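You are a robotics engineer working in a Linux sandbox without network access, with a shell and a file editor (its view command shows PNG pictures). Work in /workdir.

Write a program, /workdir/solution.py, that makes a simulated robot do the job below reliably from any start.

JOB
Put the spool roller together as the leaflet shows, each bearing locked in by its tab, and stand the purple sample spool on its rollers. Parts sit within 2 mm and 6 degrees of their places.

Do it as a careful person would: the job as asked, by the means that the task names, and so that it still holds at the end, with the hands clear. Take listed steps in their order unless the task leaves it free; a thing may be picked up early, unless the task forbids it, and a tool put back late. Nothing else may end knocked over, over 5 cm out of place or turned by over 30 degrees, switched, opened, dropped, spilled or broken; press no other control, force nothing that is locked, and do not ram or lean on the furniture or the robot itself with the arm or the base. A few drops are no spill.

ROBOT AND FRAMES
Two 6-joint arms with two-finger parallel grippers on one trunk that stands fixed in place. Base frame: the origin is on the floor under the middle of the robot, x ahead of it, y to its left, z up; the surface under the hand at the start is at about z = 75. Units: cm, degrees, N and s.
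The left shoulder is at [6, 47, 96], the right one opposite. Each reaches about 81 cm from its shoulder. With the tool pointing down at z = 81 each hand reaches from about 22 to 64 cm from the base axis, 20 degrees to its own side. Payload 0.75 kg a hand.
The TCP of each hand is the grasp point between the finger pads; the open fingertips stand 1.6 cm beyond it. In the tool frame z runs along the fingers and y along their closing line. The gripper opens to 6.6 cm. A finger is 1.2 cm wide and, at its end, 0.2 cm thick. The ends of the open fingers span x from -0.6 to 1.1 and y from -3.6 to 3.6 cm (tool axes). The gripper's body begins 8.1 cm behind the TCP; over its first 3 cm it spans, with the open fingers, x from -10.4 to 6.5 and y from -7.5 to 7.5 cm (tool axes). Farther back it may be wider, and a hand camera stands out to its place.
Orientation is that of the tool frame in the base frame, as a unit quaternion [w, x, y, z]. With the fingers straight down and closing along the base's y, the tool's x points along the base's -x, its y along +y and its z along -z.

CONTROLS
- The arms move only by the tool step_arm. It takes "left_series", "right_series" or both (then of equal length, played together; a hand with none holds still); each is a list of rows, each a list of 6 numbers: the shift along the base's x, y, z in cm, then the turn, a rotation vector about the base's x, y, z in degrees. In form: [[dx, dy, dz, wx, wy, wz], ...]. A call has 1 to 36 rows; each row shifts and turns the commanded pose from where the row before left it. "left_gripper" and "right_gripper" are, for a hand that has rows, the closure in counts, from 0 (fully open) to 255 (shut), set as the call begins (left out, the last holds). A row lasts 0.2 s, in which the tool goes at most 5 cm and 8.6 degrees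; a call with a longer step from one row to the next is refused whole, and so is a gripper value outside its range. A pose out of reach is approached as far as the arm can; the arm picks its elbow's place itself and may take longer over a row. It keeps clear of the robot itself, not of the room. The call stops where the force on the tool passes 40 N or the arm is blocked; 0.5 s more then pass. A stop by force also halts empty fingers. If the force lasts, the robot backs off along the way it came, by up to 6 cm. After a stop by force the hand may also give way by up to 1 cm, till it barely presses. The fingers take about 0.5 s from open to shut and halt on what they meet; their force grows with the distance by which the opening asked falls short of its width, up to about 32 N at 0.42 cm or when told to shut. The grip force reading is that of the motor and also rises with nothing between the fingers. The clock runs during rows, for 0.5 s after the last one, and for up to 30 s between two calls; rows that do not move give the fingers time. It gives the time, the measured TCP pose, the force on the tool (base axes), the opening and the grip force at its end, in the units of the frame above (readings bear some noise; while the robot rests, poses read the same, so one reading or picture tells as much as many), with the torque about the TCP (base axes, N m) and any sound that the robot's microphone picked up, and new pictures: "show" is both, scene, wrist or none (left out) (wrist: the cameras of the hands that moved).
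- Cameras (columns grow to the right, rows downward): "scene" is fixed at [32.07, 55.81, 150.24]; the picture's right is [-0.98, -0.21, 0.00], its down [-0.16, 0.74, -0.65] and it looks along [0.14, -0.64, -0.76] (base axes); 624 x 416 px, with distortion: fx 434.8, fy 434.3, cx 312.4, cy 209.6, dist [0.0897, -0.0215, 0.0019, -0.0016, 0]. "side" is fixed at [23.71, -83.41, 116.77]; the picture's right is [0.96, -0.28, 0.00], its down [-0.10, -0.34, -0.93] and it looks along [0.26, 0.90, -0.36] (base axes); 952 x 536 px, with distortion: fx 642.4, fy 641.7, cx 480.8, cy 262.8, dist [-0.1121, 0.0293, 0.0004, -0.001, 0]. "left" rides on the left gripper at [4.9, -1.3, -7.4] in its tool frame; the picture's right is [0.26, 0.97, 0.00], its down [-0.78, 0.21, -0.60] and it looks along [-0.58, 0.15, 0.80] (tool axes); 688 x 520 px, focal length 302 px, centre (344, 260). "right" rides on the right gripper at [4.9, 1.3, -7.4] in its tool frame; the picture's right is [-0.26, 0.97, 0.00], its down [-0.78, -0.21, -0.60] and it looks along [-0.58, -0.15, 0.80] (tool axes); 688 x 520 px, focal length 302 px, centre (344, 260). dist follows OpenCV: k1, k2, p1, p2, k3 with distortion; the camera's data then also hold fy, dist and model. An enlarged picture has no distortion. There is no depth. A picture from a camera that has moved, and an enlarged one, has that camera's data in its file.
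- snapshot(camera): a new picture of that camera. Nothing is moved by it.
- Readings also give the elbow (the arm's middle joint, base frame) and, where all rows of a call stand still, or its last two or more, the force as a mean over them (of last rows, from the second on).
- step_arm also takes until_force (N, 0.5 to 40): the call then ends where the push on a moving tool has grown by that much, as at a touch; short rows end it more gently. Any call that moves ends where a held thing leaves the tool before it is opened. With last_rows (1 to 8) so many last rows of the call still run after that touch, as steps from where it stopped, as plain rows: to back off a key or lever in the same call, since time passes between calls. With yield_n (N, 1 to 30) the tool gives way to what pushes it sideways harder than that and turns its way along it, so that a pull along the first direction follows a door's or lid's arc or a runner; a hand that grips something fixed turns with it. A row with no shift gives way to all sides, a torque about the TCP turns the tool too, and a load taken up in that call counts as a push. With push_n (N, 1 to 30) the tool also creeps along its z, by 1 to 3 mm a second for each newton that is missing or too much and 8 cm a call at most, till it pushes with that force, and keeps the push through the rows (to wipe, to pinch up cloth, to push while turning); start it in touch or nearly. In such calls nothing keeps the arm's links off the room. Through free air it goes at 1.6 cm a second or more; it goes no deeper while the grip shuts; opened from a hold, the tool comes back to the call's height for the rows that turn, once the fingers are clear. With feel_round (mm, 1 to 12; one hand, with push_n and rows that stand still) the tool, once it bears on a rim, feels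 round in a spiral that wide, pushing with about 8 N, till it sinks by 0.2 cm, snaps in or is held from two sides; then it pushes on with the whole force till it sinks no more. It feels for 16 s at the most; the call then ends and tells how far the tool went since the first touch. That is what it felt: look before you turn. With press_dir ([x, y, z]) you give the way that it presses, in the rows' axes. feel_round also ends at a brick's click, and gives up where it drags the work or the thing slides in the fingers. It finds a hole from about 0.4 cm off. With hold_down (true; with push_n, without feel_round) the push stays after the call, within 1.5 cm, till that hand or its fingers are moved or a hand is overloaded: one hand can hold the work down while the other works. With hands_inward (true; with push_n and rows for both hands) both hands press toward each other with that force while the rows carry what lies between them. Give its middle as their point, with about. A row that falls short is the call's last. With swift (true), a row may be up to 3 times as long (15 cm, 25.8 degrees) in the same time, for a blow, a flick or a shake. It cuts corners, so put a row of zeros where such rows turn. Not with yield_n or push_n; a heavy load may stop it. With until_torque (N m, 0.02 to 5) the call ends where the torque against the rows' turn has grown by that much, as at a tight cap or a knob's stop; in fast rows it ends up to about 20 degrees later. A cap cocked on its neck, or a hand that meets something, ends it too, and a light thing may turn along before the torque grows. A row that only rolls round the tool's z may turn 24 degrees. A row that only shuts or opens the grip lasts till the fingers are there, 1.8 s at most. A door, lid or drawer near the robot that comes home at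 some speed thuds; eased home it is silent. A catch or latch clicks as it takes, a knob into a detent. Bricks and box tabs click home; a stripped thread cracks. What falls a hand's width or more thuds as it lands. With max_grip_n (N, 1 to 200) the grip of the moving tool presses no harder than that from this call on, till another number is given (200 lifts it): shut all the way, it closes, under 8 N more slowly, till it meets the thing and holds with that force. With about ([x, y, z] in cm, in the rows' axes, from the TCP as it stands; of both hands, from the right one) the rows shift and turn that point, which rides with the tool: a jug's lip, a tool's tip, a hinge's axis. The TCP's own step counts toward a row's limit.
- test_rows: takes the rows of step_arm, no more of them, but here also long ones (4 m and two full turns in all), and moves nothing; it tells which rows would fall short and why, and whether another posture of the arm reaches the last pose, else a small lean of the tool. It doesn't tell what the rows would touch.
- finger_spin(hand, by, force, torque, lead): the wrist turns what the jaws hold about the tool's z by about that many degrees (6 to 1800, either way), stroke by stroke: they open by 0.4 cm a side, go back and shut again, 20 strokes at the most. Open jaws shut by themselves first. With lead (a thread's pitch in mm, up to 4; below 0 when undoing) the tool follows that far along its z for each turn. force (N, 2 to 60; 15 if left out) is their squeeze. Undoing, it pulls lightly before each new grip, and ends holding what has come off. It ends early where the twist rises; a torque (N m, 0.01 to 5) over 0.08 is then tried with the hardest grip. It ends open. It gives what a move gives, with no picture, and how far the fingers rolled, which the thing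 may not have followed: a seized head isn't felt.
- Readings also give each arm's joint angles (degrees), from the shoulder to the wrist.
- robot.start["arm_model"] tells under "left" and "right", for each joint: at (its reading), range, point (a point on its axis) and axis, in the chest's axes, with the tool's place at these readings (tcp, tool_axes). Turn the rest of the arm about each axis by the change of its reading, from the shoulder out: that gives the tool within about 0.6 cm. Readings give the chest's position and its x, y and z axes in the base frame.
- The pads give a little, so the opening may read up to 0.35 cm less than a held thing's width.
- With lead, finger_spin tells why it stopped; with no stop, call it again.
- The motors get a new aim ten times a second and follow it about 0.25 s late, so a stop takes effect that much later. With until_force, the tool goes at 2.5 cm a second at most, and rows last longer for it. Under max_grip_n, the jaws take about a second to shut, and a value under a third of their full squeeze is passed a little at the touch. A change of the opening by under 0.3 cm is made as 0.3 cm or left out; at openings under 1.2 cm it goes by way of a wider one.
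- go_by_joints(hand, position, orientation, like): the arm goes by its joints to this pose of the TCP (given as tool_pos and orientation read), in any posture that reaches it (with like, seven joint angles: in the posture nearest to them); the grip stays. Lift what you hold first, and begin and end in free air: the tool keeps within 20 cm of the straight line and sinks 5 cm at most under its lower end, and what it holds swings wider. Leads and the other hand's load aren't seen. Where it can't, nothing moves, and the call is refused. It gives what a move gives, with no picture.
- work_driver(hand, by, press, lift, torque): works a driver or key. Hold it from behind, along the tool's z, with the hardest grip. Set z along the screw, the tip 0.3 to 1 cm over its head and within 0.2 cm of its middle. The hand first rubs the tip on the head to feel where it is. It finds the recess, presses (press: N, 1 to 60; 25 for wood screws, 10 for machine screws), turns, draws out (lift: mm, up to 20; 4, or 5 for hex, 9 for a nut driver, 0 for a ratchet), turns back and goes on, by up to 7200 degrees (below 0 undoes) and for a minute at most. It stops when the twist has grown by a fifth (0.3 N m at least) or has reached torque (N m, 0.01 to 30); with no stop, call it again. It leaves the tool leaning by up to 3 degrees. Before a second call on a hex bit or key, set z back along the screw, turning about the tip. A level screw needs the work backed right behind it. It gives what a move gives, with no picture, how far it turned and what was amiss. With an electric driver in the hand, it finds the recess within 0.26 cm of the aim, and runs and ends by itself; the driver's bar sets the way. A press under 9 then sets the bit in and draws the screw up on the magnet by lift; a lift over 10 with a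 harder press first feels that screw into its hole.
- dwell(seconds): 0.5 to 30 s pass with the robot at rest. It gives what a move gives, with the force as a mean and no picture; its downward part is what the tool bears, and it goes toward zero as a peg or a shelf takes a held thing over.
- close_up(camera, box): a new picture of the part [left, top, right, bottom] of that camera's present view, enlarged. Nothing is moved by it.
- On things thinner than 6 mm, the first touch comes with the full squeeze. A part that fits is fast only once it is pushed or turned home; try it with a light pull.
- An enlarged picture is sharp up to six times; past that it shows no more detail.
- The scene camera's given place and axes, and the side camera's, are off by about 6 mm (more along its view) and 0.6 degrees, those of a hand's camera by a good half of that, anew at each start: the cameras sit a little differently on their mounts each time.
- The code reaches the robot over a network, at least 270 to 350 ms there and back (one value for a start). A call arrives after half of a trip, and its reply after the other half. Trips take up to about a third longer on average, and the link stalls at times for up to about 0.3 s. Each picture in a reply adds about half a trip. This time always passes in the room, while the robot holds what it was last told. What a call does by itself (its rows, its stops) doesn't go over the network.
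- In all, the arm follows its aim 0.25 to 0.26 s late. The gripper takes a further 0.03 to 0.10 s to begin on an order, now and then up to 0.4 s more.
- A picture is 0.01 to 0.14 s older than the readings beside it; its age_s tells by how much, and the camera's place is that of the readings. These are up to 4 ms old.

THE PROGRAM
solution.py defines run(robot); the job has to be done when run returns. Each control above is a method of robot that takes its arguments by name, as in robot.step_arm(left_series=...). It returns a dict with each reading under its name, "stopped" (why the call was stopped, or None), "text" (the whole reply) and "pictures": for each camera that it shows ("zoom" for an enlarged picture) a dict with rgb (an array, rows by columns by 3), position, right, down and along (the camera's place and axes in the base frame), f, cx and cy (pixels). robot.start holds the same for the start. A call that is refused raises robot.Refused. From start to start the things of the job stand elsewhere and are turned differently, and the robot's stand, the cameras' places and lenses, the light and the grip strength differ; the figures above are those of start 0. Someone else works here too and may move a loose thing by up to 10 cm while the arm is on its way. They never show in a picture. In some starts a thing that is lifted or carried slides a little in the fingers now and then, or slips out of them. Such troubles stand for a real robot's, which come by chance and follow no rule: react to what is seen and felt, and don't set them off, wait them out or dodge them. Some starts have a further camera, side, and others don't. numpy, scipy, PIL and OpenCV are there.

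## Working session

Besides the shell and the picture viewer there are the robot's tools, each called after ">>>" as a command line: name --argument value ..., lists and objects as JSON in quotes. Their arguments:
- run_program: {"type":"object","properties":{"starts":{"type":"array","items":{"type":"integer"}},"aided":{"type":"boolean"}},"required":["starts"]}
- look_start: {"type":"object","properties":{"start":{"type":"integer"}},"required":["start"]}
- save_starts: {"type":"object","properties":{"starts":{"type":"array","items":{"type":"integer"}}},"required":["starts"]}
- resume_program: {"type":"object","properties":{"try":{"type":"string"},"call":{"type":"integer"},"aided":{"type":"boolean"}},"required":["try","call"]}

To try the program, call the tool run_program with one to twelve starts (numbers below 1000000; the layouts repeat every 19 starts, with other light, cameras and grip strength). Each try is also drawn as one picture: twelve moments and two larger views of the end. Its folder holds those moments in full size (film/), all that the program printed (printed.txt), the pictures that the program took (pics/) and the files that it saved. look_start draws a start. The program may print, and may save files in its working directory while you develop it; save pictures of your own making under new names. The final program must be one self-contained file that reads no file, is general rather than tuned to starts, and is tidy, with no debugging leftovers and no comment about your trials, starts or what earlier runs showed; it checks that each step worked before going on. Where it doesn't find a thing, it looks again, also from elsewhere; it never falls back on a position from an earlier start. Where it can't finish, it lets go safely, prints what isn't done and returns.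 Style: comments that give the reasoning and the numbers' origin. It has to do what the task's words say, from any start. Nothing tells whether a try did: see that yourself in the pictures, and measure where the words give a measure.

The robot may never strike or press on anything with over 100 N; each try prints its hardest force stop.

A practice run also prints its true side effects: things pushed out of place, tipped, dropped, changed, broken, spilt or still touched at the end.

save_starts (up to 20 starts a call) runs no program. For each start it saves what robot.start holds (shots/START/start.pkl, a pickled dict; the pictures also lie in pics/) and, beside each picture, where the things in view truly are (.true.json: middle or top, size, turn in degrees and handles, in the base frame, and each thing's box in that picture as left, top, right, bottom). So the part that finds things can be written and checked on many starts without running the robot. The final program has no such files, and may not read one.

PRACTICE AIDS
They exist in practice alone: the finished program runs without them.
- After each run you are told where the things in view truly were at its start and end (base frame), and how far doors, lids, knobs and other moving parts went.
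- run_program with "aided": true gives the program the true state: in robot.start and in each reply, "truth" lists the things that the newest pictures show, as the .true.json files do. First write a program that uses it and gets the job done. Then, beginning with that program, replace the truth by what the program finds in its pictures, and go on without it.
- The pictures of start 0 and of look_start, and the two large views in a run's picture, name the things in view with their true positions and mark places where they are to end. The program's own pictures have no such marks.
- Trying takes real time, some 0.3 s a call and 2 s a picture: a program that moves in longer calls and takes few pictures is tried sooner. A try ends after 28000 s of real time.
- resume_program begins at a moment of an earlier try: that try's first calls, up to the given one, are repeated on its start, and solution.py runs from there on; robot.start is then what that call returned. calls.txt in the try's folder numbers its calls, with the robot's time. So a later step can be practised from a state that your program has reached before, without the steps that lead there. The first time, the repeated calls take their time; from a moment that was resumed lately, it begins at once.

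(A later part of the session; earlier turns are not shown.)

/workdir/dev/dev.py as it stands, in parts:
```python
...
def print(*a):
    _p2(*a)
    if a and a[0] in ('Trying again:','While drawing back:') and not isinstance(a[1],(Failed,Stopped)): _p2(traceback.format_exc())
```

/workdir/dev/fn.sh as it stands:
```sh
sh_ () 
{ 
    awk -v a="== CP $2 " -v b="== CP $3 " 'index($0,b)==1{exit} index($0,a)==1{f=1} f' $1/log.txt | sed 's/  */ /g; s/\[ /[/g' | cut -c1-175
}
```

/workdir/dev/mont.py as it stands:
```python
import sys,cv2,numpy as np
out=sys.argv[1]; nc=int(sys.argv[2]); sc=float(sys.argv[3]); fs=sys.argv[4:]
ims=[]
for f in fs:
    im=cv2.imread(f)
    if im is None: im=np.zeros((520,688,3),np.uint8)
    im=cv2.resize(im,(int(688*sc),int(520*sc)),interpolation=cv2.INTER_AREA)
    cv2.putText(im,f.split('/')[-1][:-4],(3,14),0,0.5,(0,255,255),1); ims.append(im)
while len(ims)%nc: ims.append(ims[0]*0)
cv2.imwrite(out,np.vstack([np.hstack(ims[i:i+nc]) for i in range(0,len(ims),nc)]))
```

```bash
cd /workdir/runs/022_start83; python3 ../../dev/mont.py /tmp/o.png 3 0.7 pics/$(ls pics | head -1) p001*.jpg p002*.jpg p007*.jpg p021*.jpg p029*.jpg; grep -v "frame no" log.txt | sed 's/  */ /g; s/\[ /[/g' | cut -c1-130 | sed -n 20,90p
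```

```text
 scan left [16.12 22.25 76. ] t 157 cpu 53 ['frame', 'spool', 'base', 'tab', 'guide', 'roller', 'bearing']
 scan left [26.94 11.42 76. ] t 164 cpu 58 ['frame', 'spool', 'base', 'tab', 'guide', 'roller', 'bearing']
 scan left [42.25 11.42 76. ] t 176 cpu 60 ['frame', 'spool', 'base', 'tab', 'guide', 'roller', 'bearing']
 scan left [53.08 22.25 76. ] t 182 cpu 61 ['frame', 'spool', 'base', 'tab', 'guide', 'roller', 'bearing']
 scan left [53.08 37.55 76. ] t 189 cpu 61 ['frame', 'spool', 'base', 'tab', 'guide', 'roller', 'bearing']
 scan left [42.25 48.38 76. ] t 193 cpu 63 ['frame', 'spool', 'base', 'tab', 'guide', 'roller', 'bearing']
 scan left [26.94 48.38 76. ] t 200 cpu 66 ['frame', 'spool', 'base', 'tab', 'guide', 'roller', 'bearing']
 scan left [16.12 37.55 76. ] t 208 cpu 70 ['frame', 'spool', 'base', 'tab', 'guide', 'roller', 'bearing']
 recognise left frame YES [20.33 28.2 76.65] sp 0.44 sh 0.73 vw 1.00 col 0.95 p062_rec_frame_y
 scan left [16.12 22.25 76. ] t 224 cpu 74 ['spool', 'base', 'tab', 'guide', 'roller', 'bearing']
 FIND AGAIN frame [20.33 28.2 76.65]
 scan left [20.33 28.2 76. ] t 240 cpu 76 ['frame', 'spool', 'base', 'tab', 'guide', 'roller', 'bearing']
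 scan left [20.33 28.2 76. ] t 248 cpu 81 ['frame', 'spool', 'base', 'tab', 'guide', 'roller', 'bearing']
 scan left [26.7 34.56 76. ] t 261 cpu 85 ['frame', 'spool', 'base', 'tab', 'guide', 'roller', 'bearing']
 scan left [13.97 34.56 76. ] t 272 cpu 87 ['frame', 'spool', 'base', 'tab', 'guide', 'roller', 'bearing']
 scan left [13.97 21.83 76. ] t 279 cpu 89 ['frame', 'spool', 'base', 'tab', 'guide', 'roller', 'bearing']
 scan left [26.7 21.83 76. ] t 284 cpu 93 ['frame', 'spool', 'base', 'tab', 'guide', 'roller', 'bearing']
 scan left [26.7 34.56 76. ] t 294 cpu 96 ['frame', 'spool', 'base', 'tab', 'guide', 'roller', 'bearing']
 recognise left frame YES [20.48 27.57 76.68] sp 0.50 sh 0.72 vw 1.00 col 0.97 p077_rec_frame_y
 scan left [13.97 34.56 76. ] t 310 cpu 97 ['spool', 'base', 'tab', 'guide', 'roller', 'bearing']
 FIND AGAIN frame [20.48 27.57 76.68]
 scan left [20.48 27.57 76. ] t 320 cpu 99 ['frame', 'spool', 'base', 'tab', 'guide', 'roller', 'bearing']
 scan left [20.48 27.57 76. ] t 329 cpu 102 ['frame', 'spool', 'base', 'tab', 'guide', 'roller', 'bearing']
 scan left [26.84 33.93 76. ] t 338 cpu 106 ['frame', 'spool', 'base', 'tab', 'guide', 'roller', 'bearing']
 scan left [14.11 33.93 76. ] t 350 cpu 108 ['frame', 'spool', 'base', 'tab', 'guide', 'roller', 'bearing']
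 scan left [14.11 21.2 76. ] t 357 cpu 110 ['frame', 'spool', 'base', 'tab', 'guide', 'roller', 'bearing']
 scan left [26.84 21.2 76. ] t 363 cpu 113 ['frame', 'spool', 'base', 'tab', 'guide', 'roller', 'bearing']
 scan left [26.84 33.93 76. ] t 370 cpu 118 ['frame', 'spool', 'base', 'tab', 'guide', 'roller', 'bearing']
 recognise left frame YES [20.45 27.42 76.67] sp 0.56 sh 0.72 vw 1.00 col 0.98 p092_rec_frame_y
 scan left [14.11 33.93 76. ] t 389 cpu 119 ['spool', 'base', 'tab', 'guide', 'roller', 'bearing']
 FIND AGAIN frame [20.45 27.42 76.67]
 scan left [20.45 27.42 76. ] t 399 cpu 123 ['frame', 'spool', 'base', 'tab', 'guide', 'roller', 'bearing']
 scan left [20.45 27.42 76. ] t 413 cpu 128 ['frame', 'spool', 'base', 'tab', 'guide', 'roller', 'bearing']
 scan left [26.81 33.78 76. ] t 424 cpu 131 ['frame', 'spool', 'base', 'tab', 'guide', 'roller', 'bearing']
 scan left [14.09 33.78 76. ] t 433 cpu 134 ['frame', 'spool', 'base', 'tab', 'guide', 'roller', 'bearing']
 scan left [14.09 21.05 76. ] t 441 cpu 135 ['frame', 'spool', 'base', 'tab', 'guide', 'roller', 'bearing']
 scan left [26.81 21.05 76. ] t 446 cpu 139 ['frame', 'spool', 'base', 'tab', 'guide', 'roller', 'bearing']
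 scan left [26.81 33.78 76. ] t 456 cpu 143 ['frame', 'spool', 'base', 'tab', 'guide', 'roller', 'bearing']
 recognise left frame YES [20.5 27.1 76.63] sp 0.56 sh 0.70 vw 1.00 col 0.97 p113_rec_frame_y
 scan left [14.09 33.78 76. ] t 474 cpu 144 ['spool', 'base', 'tab', 'guide', 'roller', 'bearing']
 FIND AGAIN frame [20.5 27.1 76.63]
 scan left [20.5 27.1 76. ] t 486 cpu 147 ['frame', 'spool', 'base', 'tab', 'guide', 'roller', 'bearing']
 scan left [20.5 27.1 76. ] t 495 cpu 152 ['frame', 'spool', 'base', 'tab', 'guide', 'roller', 'bearing']
 scan left [26.86 33.47 76. ] t 507 cpu 155 ['frame', 'spool', 'base', 'tab', 'guide', 'roller', 'bearing']
 scan left [14.14 33.47 76. ] t 515 cpu 158 ['frame', 'spool', 'base', 'tab', 'guide', 'roller', 'bearing']
 scan left [14.14 20.74 76. ] t 522 cpu 159 ['frame', 'spool', 'base', 'tab', 'guide', 'roller', 'bearing']
 scan left [26.86 20.74 76. ] t 527 cpu 163 ['frame', 'spool', 'base', 'tab', 'guide', 'roller', 'bearing']
 scan left [26.86 33.47 76. ] t 537 cpu 167 ['frame', 'spool', 'base', 'tab', 'guide', 'roller', 'bearing']
 recognise left frame YES [20.35 25.77 77.4 ] sp 0.48 sh 0.71 vw 0.90 col 0.88 p128_rec_frame_y
 scan left [14.14 33.47 76. ] t 554 cpu 168 ['spool', 'base', 'tab', 'guide', 'roller', 'bearing']
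 FIND AGAIN frame [20.35 25.77 77.4 ]
 scan left [20.35 25.77 76. ] t 569 cpu 172 ['frame', 'spool', 'base', 'tab', 'guide', 'roller', 'bearing']
 scan left [20.35 25.77 76. ] t 579 cpu 176 ['frame', 'spool', 'base', 'tab', 'guide', 'roller', 'bearing']
 scan left [26.72 32.14 76. ] t 589 cpu 181 ['frame', 'spool', 'base', 'tab', 'guide', 'roller', 'bearing']
 scan left [13.99 32.14 76. ] t 600 cpu 184 ['frame', 'spool', 'base', 'tab', 'guide', 'roller', 'bearing']
 scan left [13.99 19.41 76. ] t 609 cpu 185 ['frame', 'spool', 'base', 'tab', 'guide', 'roller', 'bearing']
 scan left [26.72 19.41 76. ] t 613 cpu 188 ['frame', 'spool', 'base', 'tab', 'guide', 'roller', 'bearing']
 scan left [26.72 32.14 76. ] t 622 cpu 191 ['frame', 'spool', 'base', 'tab', 'guide', 'roller', 'bearing']
 recognise left frame YES [20.46 25.84 76.66] sp 0.54 sh 0.72 vw 1.00 col 0.95 p146_rec_frame_y
 scan left [13.99 32.14 76. ] t 639 cpu 193 ['spool', 'base', 'tab', 'guide', 'roller', 'bearing']
 FIND AGAIN frame [20.46 25.84 76.66]
 scan left [20.46 25.84 76. ] t 652 cpu 196 ['frame', 'spool', 'base', 'tab', 'guide', 'roller', 'bearing']
 scan left [20.46 25.84 76. ] t 664 cpu 200 ['frame', 'spool', 'base', 'tab', 'guide', 'roller', 'bearing']
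 scan left [26.83 32.2 76. ] t 674 cpu 205 ['frame', 'spool', 'base', 'tab', 'guide', 'roller', 'bearing']
 scan left [14.1 32.2 76. ] t 684 cpu 208 ['frame', 'spool', 'base', 'tab', 'guide', 'roller', 'bearing']
 scan left [14.1 19.47 76. ] t 694 cpu 209 ['frame', 'spool', 'base', 'tab', 'guide', 'roller', 'bearing']
 scan left [26.83 19.47 76. ] t 699 cpu 213 ['frame', 'spool', 'base', 'tab', 'guide', 'roller', 'bearing']
 scan left [26.83 32.2 76. ] t 709 cpu 217 ['frame', 'spool', 'base', 'tab', 'guide', 'roller', 'bearing']
 scan left [14.1 32.2 76. ] t 726 cpu 221 ['frame', 'spool', 'base', 'tab', 'guide', 'roller', 'bearing']
 recognise left frame YES [21.25 27.01 75.79] sp 0.40 sh 0.74 vw 1.00 col 0.97 p174_rec_frame_y
 scan left [14.1 19.47 76. ] t 737 cpu 224 ['spool', 'base', 'tab', 'guide', 'roller', 'bearing']
```

View /tmp/o.png

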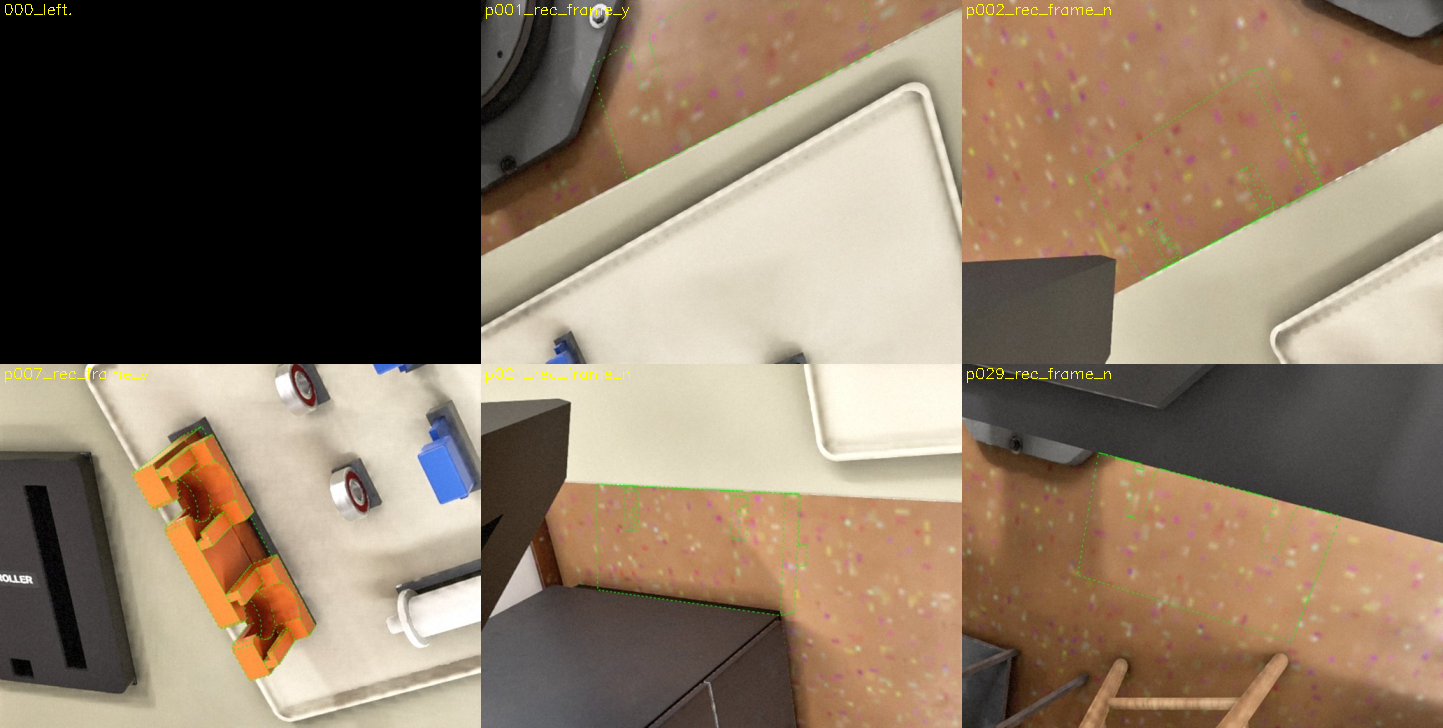

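```bash
cd /workdir/runs; ls 022_start76/pics | head -8; cat > /tmp/sat.py <<'EOF'
import cv2,glob,numpy as np,os
for d in sorted(glob.glob('/workdir/runs/02[012]_*')+glob.glob('/workdir/runs/01[67]_*')):
    fs=sorted(glob.glob(d+'/pics/*zoom*.png')+glob.glob(d+'/pics/*zoom*.jpg'))
    if not fs: continue
    H=np.zeros(16)
    for f in fs[:14]:
        im=cv2.blur(cv2.imread(f),(3,3)); h,s,v=cv2.split(cv2.cvtColor(im,cv2.COLOR_BGR2HSV_FULL))
        m=(h*360./256>4)&(h*360./256<32)&(v>20)&(s>=96)
        H+=np.bincount(s[m]//16,minlength=16)
    print(os.path.basename(d),' '.join('%5d'%x for x in H[6:]/100))
print(' '*11,' '.join('%5d'%(x*16) for x in range(6,16)))
EOF
python3 /tmp/sat.py
```

```text
000_left.json
000_left.png
000_right.json
000_right.png
000_scene.json
000_scene.png
000_side.json
000_side.png
016_start1   134   364  1199  3885   812   485  1274  1036   530   437
016_start4   397   383   780  3548  3096   456  1285  1146   557   524
017_start38  1631  1492  1013  1539  4975  2011   784   806   396   251
017_start40   540   305   457  1071  3906  2884  1864  2186   899   627
017_start41   121   204   197   216   251   438  1069  1868   808   629
017_start44   226   394  1349  1352   665   381  1355  1107   598   483
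017_start45   718   908  2588  4019  3603  1263  1178   648   327   319
017_start46   238   346   324   580   654   354   705  1879   803   701
017_start49   571   592   955  3097  3716  1639  1092   754   292   233
017_start50   107   139   248   272   212   377   764  1893   987   735
017_start51   216   301   655  1712   831   549   934  1627   697   613
017_start52   137   198   320   531  1248  1159   796  1641  1050   949
017_start53   158   196   312   298   231   352   737  1860   978   672
017_start54   291   818  1372  2201  2124  1178   681  1573   927   655
020_start0   249   750  1163  2085  1702  1048   698   809   581   231
020_start1   117   230   463  1449  1183   743  1570   915   554   480
020_start10   494   975  1886  3592   982   357   471   916   560   404
020_start11   489   709   782  1769  1669   883   993  1538   740   601
020_start8   137   234   280   647   255   248   548  1827  1058   745
020_start9   122   173   188   278   312   478   907  1823   877   720
021_start57   659  2604  6101  3801   316   189   269   981   579   503
021_start58   628  2158  5015  1172   159   312  1247   837   565   418
021_start62   141   393  1097  2320   751   267   525  1708   999   768
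021_start65   304   842  1601  1202   320   254   486  1651  1010   809
021_start67  1509  4184 10010  2457   283    92   490   443   328   259
021_start68   286  1802  5576  7111  1696   104   147   561   396   281
021_start74   134   203   286   256   224   390  1242  1496   923   734
021_start75  1864  1290   599   363   270   345   506  1742  1227  1056
022_start76   247  1694  4727  3467   490   195   344  1351   763   565
022_start77   627  2879  6050  5442   485   131   270   665   480   402
022_start78  1264  3864  7314  6686   651   279   221   235   134    92
022_start79   143   149   212   260   244   357   977  1946   902   634
022_start80   197   775  4534 10044  4602   114    59   362   279   203
022_start81   161   741  2975  3944  2338   223   640  1040   567   485
022_start82   615  2093  8041 10025   482    57    88   322   235   177
022_start83   927  2068  5449 10688  2065  1257   462   238   136    72
022_start84   208   223   339   723   723   278   518  1950  1355  1225
022_start85   214   163   205   268   290   300   611  2014  1187   901
022_start86   250   770  4192  8114  4848   122   302   516   368   279
022_start87   387  1168  6888 11059  2737    94   107   319   304   173
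               96   112   128   144   160   176   192   208   224   240
```

```bash
cd /workdir/runs; grep -h "recognise .* frame YES" 02[12]_*/log.txt | awk '{for(i=1;i<=NF;i++) if($i=="sp") print $(i+1),$(i+3),$(i+7)}' | sort -n | tr '\n' ';'; echo; . ../dev/fn.sh; sh_ 022_start84 0 187 | grep -v "frame no\|cal " | head -70
```

```text
0.00 0.89 0.98;0.00 0.90 0.98;0.00 0.91 1.00;0.00 0.93 0.95;0.00 0.95 1.00;0.02 0.84 1.00;0.02 0.89 0.98;0.02 0.92 0.97;0.02 0.93 0.97;0.02 0.93 0.97;0.02 0.93 0.98;0.02 0.94 0.95;0.02 0.95 0.92;0.02 0.95 0.98;0.02 0.96 0.98;0.04 0.88 1.00;0.04 0.91 0.97;0.04 0.91 0.98;0.04 0.92 0.95;0.04 0.95 0.97;0.05 0.93 0.98;0.05 0.93 1.00;0.06 0.90 0.98;0.06 0.91 0.98;0.06 0.95 1.00;0.08 0.90 1.00;0.08 0.90 1.00;0.08 0.94 1.00;0.08 0.94 1.00;0.09 0.91 0.98;0.09 0.92 0.98;0.09 0.93 0.98;0.09 0.93 0.98;0.10 0.92 0.95;0.11 0.91 0.97;0.11 0.91 0.97;0.13 0.87 0.93;0.14 0.93 0.92;0.20 0.80 0.86;0.25 0.73 1.00;0.27 0.94 0.98;0.38 0.70 0.97;0.40 0.74 0.97;0.41 0.71 1.00;0.43 0.73 0.91;0.43 0.90 0.92;0.44 0.73 0.95;0.48 0.71 0.88;0.50 0.72 0.97;0.54 0.72 0.95;0.56 0.70 0.97;0.56 0.72 0.98;
== CP 0 get_ready t 0 cpu 1 pics 0
 recognise left frame YES [34.33 13.79 77.25] sp 0.09 sh 0.91 vw 1.00 col 0.98 p001_rec_frame_y
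 recognise left frame YES [20.21 7.66 75.78] sp 0.25 sh 0.73 vw 0.68 col 1.00 p003_rec_frame_y
 scan left [42. 14. 78.] t 13 cpu 3 ['spool', 'base', 'tab', 'guide', 'roller', 'bearing']
 FIND AGAIN frame [20.21 7.66 75.78]
 scan left [20.21 7.66 76. ] t 84 cpu 6 ['frame', 'spool', 'base', 'tab', 'guide', 'roller', 'bearing']
 scan left [20.21 7.66 76. ] t 91 cpu 8 ['frame', 'spool', 'base', 'tab', 'guide', 'roller', 'bearing']
 scan left [26.57 14.03 76. ] t 99 cpu 10 ['frame', 'spool', 'base', 'tab', 'guide', 'roller', 'bearing']
 scan left [13.84 14.03 76. ] t 104 cpu 11 ['frame', 'spool', 'base', 'tab', 'guide', 'roller', 'bearing']
 scan left [13.84 1.3 76. ] t 110 cpu 13 ['frame', 'spool', 'base', 'tab', 'guide', 'roller', 'bearing']
 scan left [26.57 1.3 76. ] t 116 cpu 15 ['frame', 'spool', 'base', 'tab', 'guide', 'roller', 'bearing']
 scan left [26.57 14.03 76. ] t 125 cpu 18 ['frame', 'spool', 'base', 'tab', 'guide', 'roller', 'bearing']
 scan left [13.84 14.03 76. ] t 143 cpu 20 ['frame', 'spool', 'base', 'tab', 'guide', 'roller', 'bearing']
 scan left [13.84 1.3 76. ] t 149 cpu 21 ['frame', 'spool', 'base', 'tab', 'guide', 'roller', 'bearing']
 scan left [26.57 1.3 76. ] t 154 cpu 24 ['frame', 'spool', 'base', 'tab', 'guide', 'roller', 'bearing']
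 scan left [38.68 15.32 76. ] t 164 cpu 24 ['frame', 'spool', 'base', 'tab', 'guide', 'roller', 'bearing']
 scan left [27.86 26.14 76. ] t 168 cpu 25 ['frame', 'spool', 'base', 'tab', 'guide', 'roller', 'bearing']
 scan left [12.55 26.14 76. ] t 175 cpu 27 ['frame', 'spool', 'base', 'tab', 'guide', 'roller', 'bearing']
 scan left [1.73 15.32 76. ] t 183 cpu 27 ['frame', 'spool', 'base', 'tab', 'guide', 'roller', 'bearing']
 scan left [1.73 0.01 76. ] t 187 cpu 27 ['frame', 'spool', 'base', 'tab', 'guide', 'roller', 'bearing']
 scan right [12.55 -10.82 76. ] t 204 cpu 29 ['frame', 'spool', 'base', 'tab', 'guide', 'roller', 'bearing']
 recognise right frame YES [38.22 -13.3 77.05] sp 0.05 sh 0.93 vw 0.70 col 0.98 p028_rec_frame_y
 scan right [27.86 -10.82 76. ] t 210 cpu 30 ['spool', 'base', 'tab', 'guide', 'roller', 'bearing']
 recognise right spool YES [36.18 -35.43 82.01] sp 0.00 sh 0.98 vw 0.97 col 0.75 p029_rec_spool_y
 recognise right tab YES [30.66 -24.38 77.19] sp 0.00 sh 0.96 vw 0.77 col 0.93 p030_rec_tab_y
 scan right [36.09 -34.57 76.4 ] t 292 cpu 36 ['base', 'tab', 'guide', 'roller', 'bearing']
 recognise right tab YES [33.26 -29.04 75.79] sp 0.00 sh 0.97 vw 0.70 col 0.98 p031_rec_tab_y
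 recognise right tab no [33.27 -29.04 75.77] sp 0.00 sh 0.94 vw 0.40 col 0.00 p032_rec_tab_n
 recognise right roller YES [42.37 -22.67 76.69] sp 0.05 sh 0.92 vw 1.00 col 0.96 p033_rec_roller_y
 recognise right bearing no [39.5 -14.44 76.65] sp 0.11 sh 0.40 vw 0.35 col 0.06 p034_rec_bearing_n
 recognise right bearing YES [38.71 -20.88 76.24] sp 0.00 sh 0.89 vw 0.93 col 1.00 p035_rec_bearing_y
 recognise right bearing no [32.92 -14.28 76.57] sp 0.00 sh 0.39 vw 0.26 col 0.08 p036_rec_bearing_n
 recognise right bearing YES [31.17 -19.48 76.37] sp 0.00 sh 0.83 vw 0.85 col 0.87 p037_rec_bearing_y
 recognise right bearing no [38.71 -20.87 76.19] sp 0.00 sh 0.98 vw 0.24 col 0.00 p038_rec_bearing_n
 scan right [36.17 -22.57 76.4 ] t 299 cpu 42 ['base', 'tab', 'guide', 'roller', 'bearing']
 recognise left tab YES [28.63 22.36 77.08] sp 0.00 sh 0.98 vw 0.78 col 1.00 p039_rec_tab_y
 recognise left tab YES [34.14 22.39 77.04] sp 0.00 sh 0.93 vw 0.67 col 0.97 p040_rec_tab_y
 recognise left guide YES [34.01 32.63 77.57] sp 0.00 sh 0.93 vw 0.83 col 0.98 p041_rec_guide_y
 recognise left roller no [32.56 21.55 77.55] sp 0.04 sh 0.44 vw 0.51 col 0.14 p042_rec_roller_n
 recognise left roller YES [40.22 20.9 76.91] sp 0.02 sh 0.90 vw 0.75 col 0.92 p043_rec_roller_y
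 scan left [33.98 32.61 76.4 ] t 312 cpu 48 ['base', 'bearing']
 recognise left bearing YES [29.14 17.42 76.18] sp 0.00 sh 0.80 vw 0.82 col 1.00 p044_rec_bearing_y
 recognise left bearing YES [34.19 17.44 76.13] sp 0.00 sh 0.79 vw 0.84 col 1.00 p045_rec_bearing_y
 scan left [34.14 20.61 76.4 ] t 324 cpu 49 ['base']
 recognise right base YES [42.89 -0.54 75.54] sp 0.56 sh 0.97 vw 1.00 col 1.00 p046_rec_base_y
 scan right [41.25 -0.98 76.4 ] t 335 cpu 50 []
== CP 152 place_base t 335 cpu 50 pics 94
 look base True [42.88 -0.68 75.65] [-0.01 -0.09 0. -0.52 0.48 0.03] sp 0.37 sh 0.98 vw 0.87 col 1.00 p047_look_base
 take 155 right base cost 2.5 w 6.06 gap 6.60 lean 15 [42.88 -0.68 75.65]
 last look 0.30 p048_lastlook
Trying again: the base is no longer there
 recover 158 [(6.6, array([0.43, -0.07, -2.36, 0.16, 0.02, -0.13]))]
== CP 159 place_base t 351 cpu 50 pics 97
 look base False [42.88 -0.68 75.65] [0. 0. 0. 0. 0. 0.] sp 0.29 sh 0.22 vw 0.65 col 0.42 p049_look_base
 FIND AGAIN base [42.88 -0.68 75.65]
 recognise right base YES [35.53 -1.72 75.58] sp 0.77 sh 0.99 vw 0.90 col 1.00 p050_rec_base_y
 scan right [42.88 -0.68 76. ] t 370 cpu 52 []
 look base True [35.57 -1.73 75.64] [0.03 0.02 -0. -0.44 0.04 -0.1 ] sp 0.32 sh 0.99 vw 0.87 col 0.91 p051_look_base
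 take 169 right base cost 2.0 w 6.06 gap 6.60 lean 0 [35.57 -1.73 75.64]
 last look 0.81 p052_lastlook
 took gap 6.00 miss [-0.01 0. 0.02 0. 0.02 0. ]
 put_down 178 base [34. 0. 75.]
 hold 180 True [-0.24 0. -0.06 -0.25 -0.08 0.22] raw [-0.29 -0.01 0.02 -0.24 -0.05 0.24] lean 0 sp 0.19 sh 0.90 vw 0.65 col 0.79 p053_hold
 look base True [34.26 0.03 75.64] [0.17 -0.11 -0.05 -0.43 0.5 -0. ] sp 0.32 sh 0.99 vw 0.87 col 0.89 p054_look_base
```

```bash
cd /workdir/runs; . ../dev/fn.sh; sh_ 022_start76 508 737 | head -150
```

```text
== CP 508 build_in tab t 1022 cpu 68 pics 141
 look tab True [48.08 20.7 77.19] [0.15 0.06 0.02 -0.06 -0.01 0.38] sp 0.06 sh 0.96 vw 0.77 col 0.81 p101_look_tab
 take 512 left tab cost 1.6 w 2.20 gap 3.10 lean 0 [48.08 20.7 77.19]
 last look 0.98 p102_lastlook
 took gap 2.09 miss [0. -0. -0.13 0.11 0. 0. ]
 hold 521 True [0.03 0. 0.05 -0.08 0.44 -0.16] raw [-0. 0.01 0.12 -0.08 0.44 -0.16] lean 0 sp 0.00 sh 0.95 vw 0.77 col 0.83 p103_hold
 assembly 522 left True [-0.13 -0.06 -0.01 0.02 0.55 0.31] z 75.00 whole 0.83 sp 0.00 sh 0.92 vw 0.78 col 0.98 p104_asm
 corner_in 522
 glide 527 [0.58 0.31 1.99 -0.05 -18.11 -0.07] F [0.1 -0.8 1.5]
 lean 528 [0.5 -0.21 2.06 -0.02 -17.82 -0.36] F [-3.2 5.6 0.4]
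 lean 529 [-0.03 -0.19 1.91 0.34 -17.86 -0.38] F [3.1 -0.8 -1.5]
 lean 530 [-0.23 -0.32 1.93 0.36 -10.2 -0.62] F [-3.3 6.9 0.1]
 lean 531 [-0.12 -0.29 1.83 0.46 -0.24 -0.24] F [-3.2 5.9 0. ]
 lean 532 [-0.04 -0.11 1.42 0.49 0.08 -0.41] F [-1.7 3. 1. ]
 seat 532
 glide 533 [-0.02 -0.2 0.92 -0.02 -0.07 0.2 ] F [4.3 -3.8 0.4]
 glide 534 [0.02 -0.11 0.29 0.23 0.01 0.19] F [0.3 -0.4 1.8]
 glide 535 [0.05 -0.11 -0.06 0.14 -0.23 -0. ] F [2.5 -1.7 2.4]
 assembly 540 left True [0.05 0.01 -0. 0.02 0.03 0.05] z 75.00 whole 0.87 sp 0.00 sh 0.94 vw 0.65 col 0.98 p105_asm
 sits 541 left tab True [0.03 0.06 -0.06 0.59 -0.92 -0.34] sp 0.00 sh 0.88 vw 0.60 col 0.98 p106_sits
== CP 541 build_in tab t 1084 cpu 70 pics 148
 look tab True [42.62 20.61 77.18] [-0.02 -0. 0.01 -0.02 1.71 0.51] sp 0.00 sh 0.98 vw 1.00 col 1.00 p107_look_tab
 take 544 left tab cost 2.0 w 2.20 gap 3.10 lean 14 [42.62 20.61 77.18]
 last look 0.97 p108_lastlook
 took gap 2.09 miss [0. 0.02 -0.01 0.01 0. 0. ]
 hold 559 False [-0.73 -0. 0.16 0.22 -10.13 0.57] raw [-0.73 -0. 0.16 0.22 -10.13 0.57] lean 15 sp 0.00 sh 1.00 vw 0.41 col 0.96 p109_hold
 hold 561 False [0.74 0.01 0.01 -0.16 10.93 0.09] raw [0.74 0.01 0.01 -0.16 10.93 0.09] lean 25 sp 0.00 sh 0.98 vw 0.57 col 0.98 p110_hold
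 hold 563 False [-0.77 0.03 0.03 0.46 -10.97 -0.02] raw [-0.77 0.03 0.03 0.46 -10.97 -0.02] lean 14 sp 0.00 sh 0.94 vw 0.49 col 0.98 p111_hold
Trying again: the tab keeps sliding
 recover 563 [(2.09, array([19.91, -3.57, -2.57, 0.41, -0.34, 0.33]))]
== CP 563 build_in tab t 1119 cpu 71 pics 154
 hold 565 False [0.75 -0.03 -0.04 -0.42 10.76 -0.15] raw [0.75 -0.03 -0.04 -0.42 10.76 -0.15] lean 25 sp 0.00 sh 0.98 vw 0.54 col 1.00 p112_hold
 hold 567 False [-0.67 -0.01 -0.11 -0.03 -10.73 -0.09] raw [-0.74 -0.01 0.02 0.1 -10.75 -0.02] lean 14 sp 0.00 sh 1.00 vw 0.41 col 0.96 p113_hold
 hold 569 False [0.6 0.03 0.19 0.05 10.19 0.04] raw [0.68 0.01 0.05 0.06 10.25 0.07] lean 25 sp 0.00 sh 0.92 vw 0.57 col 1.00 p114_hold
Trying again: the tab keeps sliding
 recover 569 [(2.09, array([19.58, -3.28, -2.31, 0.08, 10.41, 0.78]))]
== CP 569 build_in tab t 1126 cpu 72 pics 157
 hold 571 False [-0.64 -0.02 -0.13 0.03 -10.15 0.03] raw [-0.68 -0.03 -0.05 0.23 -10.18 0.14] lean 15 sp 0.00 sh 1.00 vw 0.42 col 0.96 p115_hold
 hold 573 False [0.7 0.01 0.05 -0.01 10.7 0.02] raw [0.7 0.01 0.05 -0.01 10.7 0.02] lean 25 sp 0.00 sh 0.98 vw 0.54 col 1.00 p116_hold
 hold 575 False [-0.67 -0.01 -0.11 -0.01 -10.75 -0.14] raw [-0.74 -0. 0.01 0.09 -10.78 -0.09] lean 14 sp 0.00 sh 1.00 vw 0.41 col 0.96 p117_hold
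Trying again: the tab keeps sliding
 recover 575 [(2.09, array([19.95, -3.42, -2.53, 0.07, 0.12, 0.55]))]
 put_down 575 tab [45.22 -21.11 75.53]
 hold 577 True [-0.04 -0. 0.06 0.02 -0.12 -0.01] raw [-0.11 0.01 0.2 0.01 -0.08 -0.02] lean 53 sp 0.00 sh 1.00 vw 0.42 col 0.89 p118_hold
 look tab True [45.38 12.76 75.85] [-0.13 -0.02 -0.58 -0.56 0.82 -0.17] sp 0.09 sh 0.85 vw 1.00 col 1.00 p119_look_tab
== CP 587 build_in tab t 1158 cpu 73 pics 162
 look tab True [45.22 12.79 75.87] [-0.16 0.04 0.01 0.11 0.54 0.19] sp 0.02 sh 0.96 vw 1.00 col 1.00 p120_look_tab
 take 590 left tab cost 6.3 w 2.20 gap 3.10 lean 29 [45.22 12.79 75.87]
 last look 1.00 p121_lastlook
 took gap 2.09 miss [0. 0.03 -0.02 -0.04 0. 0. ]
 hold 600 True [-0.09 0.07 -0.02 -0.75 -1.5 -0.87] raw [-0.16 0.09 0.1 -0.79 -1.53 -0.89] lean 49 sp 0.00 sh 0.94 vw 0.42 col 0.80 p122_hold
 assembly 602 left True [0.06 -0.06 0.01 -0.22 -0.41 -0.18] z 75.02 whole 0.81 sp 0.00 sh 0.86 vw 0.49 col 1.00 p123_asm
 corner_in 602
 glide 605 [-0.45 0.2 2.21 -0.04 17.77 -0.04] F [-3.6 1.3 0.6]
 lean 606 [-0.53 -0.16 2.2 -0.11 17.81 0.4 ] F [-4.3 2.9 1.2]
 lean 607 [0.04 -0.25 2.21 -0.19 18.08 0.23] F [-7.4 4.1 2.3]
 lean 608 [0.14 -0.09 1.85 0.49 10.23 0.4 ] F [3.2 -3.2 -1.7]
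 lean 609 [0.08 -0.03 1.53 0.41 0.4 0.47] F [2.9 -2.3 -1.1]
 lean 610 [0. 0.12 1.03 0.61 0.13 0.21] F [-2.4 0.2 1.8]
 seat 610
 glide 611 [-0.02 0.13 0.48 0.68 0.11 0.11] F [0.3 -0.7 1.5]
 glide 612 [-0. 0.05 -0.05 0.24 -0.1 0.28] F [-1.3 -1.2 4.6]
 assembly 617 left True [0.08 0.01 -0.02 0.4 -0.32 0.32] z 75.00 whole 0.84 sp 0.04 sh 0.94 vw 0.59 col 1.00 p124_asm
 sits 618 left tab True [0.01 0.03 -0. -0.6 0.34 -0.29] sp 0.00 sh 0.99 vw 0.67 col 0.91 p125_sits
== CP 618 build_in tab t 1215 cpu 75 pics 169
 look tab True [42.79 -33.75 75.85] [0. -0.01 -0. 1.44 -0.48 0.2 ] sp 0.00 sh 0.84 vw 0.96 col 1.00 p126_look_tab
 take 622 right tab cost 6.2 w 1.20 gap 2.20 lean 23 [42.79 -33.75 75.85]
 last look 1.00 p127_lastlook
 took gap 1.08 miss [0.02 0.06 0. 0. 0. -0.19]
 put_down 634 tab [51.75 -21.29 75.53]
 hold 637 True [-0.09 0.02 -0.1 3.05 -0.53 0.42] raw [-0.13 0. -0.03 3.12 -0.55 0.44] lean 23 sp 0.00 sh 0.82 vw 0.65 col 0.96 p128_hold
 look tab True [50.43 -21.29 75.84] [0.14 -0.01 -0.09 -0.4 1.1 1.58] sp 0.02 sh 0.81 vw 0.78 col 1.00 p129_look_tab
 look tab True [50.44 -21.27 75.85] [0. 0.03 -0.01 -0.5 0.56 0.5 ] sp 0.00 sh 0.97 vw 0.96 col 1.00 p130_look_tab
 take 647 right tab cost 8.0 w 2.20 gap 3.10 lean 19 [50.44 -21.27 75.85]
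 last look 1.00 p131_lastlook
 took gap 2.09 miss [0. 0.03 0.01 0.06 -0. 0. ]
 hold 657 True [0.02 0.03 -0.05 -1.87 -0.54 -0.68] raw [0.04 0.02 -0.07 -1.93 -0.53 -0.72] lean 61 sp 0.00 sh 0.85 vw 0.49 col 0.87 p132_hold
 assembly 659 right True [-0.07 0.14 0.01 -0.77 0.2 -0.26] z 75.01 whole 0.81 sp 0.08 sh 0.84 vw 0.48 col 1.00 p133_asm
 corner_in 659
 glide 664 [-0.69 0.34 2.13 0.2 17.96 0.16] F [-1.5 -0.7 2. ]
 lean 665 [-0.48 -0.12 2.08 -0.14 18.08 0.19] F [-2.8 -2.2 1.8]
 lean 666 [0.05 -0.21 2.16 -0.28 17.85 0.13] F [5.2 0.7 -2.4]
 lean 667 [0.11 -0.22 2.03 -0.24 9.94 0.11] F [-3.7 -3.3 1.6]
 lean 668 [0.1 -0.25 2.09 -0.53 0.19 0.41] F [-4.6 -4.6 3.5]
 lean 669 [-0.2 -0.31 2.07 -1. 0.57 0.27] F [-5. -6.5 9.7]
Trying again: the tab does not go in
 recover 669 [(2.09, array([-0.31, 13.54, -6.68, -34.32, 62.88, 89.13]))]
== CP 670 build_in tab t 1326 cpu 80 pics 179
 hold 672 True [0.01 -0.02 -0.02 -0.16 -0.02 0.14] raw [0.03 -0.01 -0.05 -0.18 -0.01 0.13] lean 61 sp 0.00 sh 0.84 vw 0.49 col 0.81 p134_hold
 assembly 674 right True [0.02 0.02 0.01 0.29 0.19 0.16] z 75.03 whole 0.77 sp 0.07 sh 0.84 vw 0.48 col 1.00 p135_asm
 corner_in 674
 glide 676 [-0.64 0.47 2.01 0.46 18.01 -0.02] F [-0.2 0.3 1.5]
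 lean 677 [-0.47 -0.1 2.07 -0.08 17.97 -0.1 ] F [-3.1 -2.4 2. ]
 lean 678 [0.07 -0.18 2.02 -0.02 17.98 0.1 ] F [4.7 0.5 -2.6]
 lean 679 [0.14 -0.23 1.99 -0.05 10.08 0.24] F [-2.6 -2.6 1.1]
 lean 680 [0.08 -0.28 2.13 -0.69 0.3 0.14] F [-5. -5.4 5.9]
 lean 681 [-0.15 -0.32 2.14 -0.98 0.44 0.23] F [-6.2 -6.5 10.5]
Trying again: the tab does not go in
 recover 681 [(2.09, array([-0.36, 13.54, -6.69, -34.25, 63.44, 88.88]))]
== CP 682 build_in tab t 1349 cpu 80 pics 181
 hold 684 True [0.01 0. -0.02 -0.38 -0.14 -0.04] raw [0.02 0.01 -0.04 -0.39 -0.13 -0.05] lean 61 sp 0.00 sh 0.81 vw 0.53 col 0.87 p136_hold
 assembly 686 right True [-0.02 -0.01 -0. -0.19 -0.03 0.02] z 75.02 whole 0.79 sp 0.07 sh 0.84 vw 0.48 col 1.00 p137_asm
 corner_in 686
 glide 688 [-0.65 0.32 2.13 0.11 18.11 -0.07] F [-1.8 -1. 1.7]
 lean 689 [-0.54 -0.17 2.08 0.04 17.77 0.13] F [-3.3 -2.9 1.1]
 lean 690 [0.04 -0.21 2.11 -0.26 18.05 0.16] F [5. 0.4 -3.1]
 lean 691 [0.06 -0.28 2.01 -0.49 10.07 0.17] F [-4.1 -4.9 2.2]
 lean 692 [0.01 -0.31 2.15 -0.89 0.08 0.22] F [-4.9 -4.8 6. ]
 lean 693 [-0.15 -0.33 2.13 -0.85 0.48 0.27] F [-4.7 -5.7 10.9]
Trying again: the tab does not go in
 recover 693 [(2.09, array([-0.35, 13.59, -6.68, -33.85, 63.57, 88.62]))]
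 put_down 694 tab [45.3 -21.27 75.53]
 hold 697 True [-0.07 -0.06 0.06 1.46 -1.37 0.5 ] raw [-0.19 -0.09 0.27 1.54 -1.45 0.54] lean 18 sp 0.00 sh 0.84 vw 0.59 col 1.00 p138_hold
 look tab True [52.58 -33.37 75.87] [0.1 0.12 -0.07 0.61 0.13 -0.32] sp 0.00 sh 0.97 vw 0.98 col 1.00 p139_look_tab
== CP 707 build_in tab t 1397 cpu 82 pics 185
 look tab True [52.6 -33.4 75.86] [0.02 -0.03 0.01 -0.26 -0.19 0.21] sp 0.00 sh 0.90 vw 0.98 col 1.00 p140_look_tab
 take 710 right tab cost 5.6 w 2.20 gap 3.10 lean 29 [52.6 -33.4 75.86]
 last look 1.00 p141_lastlook
 took gap 2.09 miss [0. 0. -0.1 0.13 -0. 0. ]
 hold 719 True [-0.11 -0.05 -0.06 0.31 -1.51 0.61] raw [-0.14 -0.06 -0.01 0.33 -1.52 0.62] lean 49 sp 0.00 sh 0.90 vw 0.45 col 0.67 p142_hold
 assembly 721 right True [0.03 0.02 -0. -0.35 0.12 0.23] z 75.02 whole 0.77 sp 0.05 sh 0.90 vw 0.48 col 1.00 p143_asm
 corner_in 721
 glide 724 [0.53 0.28 2.12 -0.1 -17.98 -0.17] F [-2.1 -1. 2. ]
 lean 725 [0.76 -0.09 2.16 -0.03 -18.27 0.15] F [-3.4 -4.1 0.9]
 lean 726 [0.15 -0.11 2.14 0.23 -18.38 -0.27] F [-6.5 -3.1 2.4]
 lean 727 [0.11 -0.11 1.96 -0.04 -10.07 0.09] F [3.4 2.2 -1.7]
 lean 728 [-0.02 -0.04 1.75 0.3 -0.18 0.2 ] F [3.3 2.8 -2.8]
 lean 729 [0.08 0.09 1.02 0.48 -0.22 -0.21] F [-0.3 0.1 1.7]
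 seat 729
 glide 730 [0.16 0.1 0.24 0.23 -0.13 0.21] F [0.6 1.1 1.2]
 glide 731 [0.19 0.12 -0.13 0.11 -0.46 0.1 ] F [-0.9 -1. 4. ]
 assembly 736 right True [-0.11 0.01 -0.02 0.29 0.24 0.3 ] z 75.01 whole 0.80 sp 0.06 sh 0.93 vw 0.74 col 0.98 p144_asm
 sits 737 right tab True [0.05 -0.05 -0.09 0.26 -0.12 -0.26] sp 0.00 sh 0.94 vw 0.65 col 0.84 p145_sits
```

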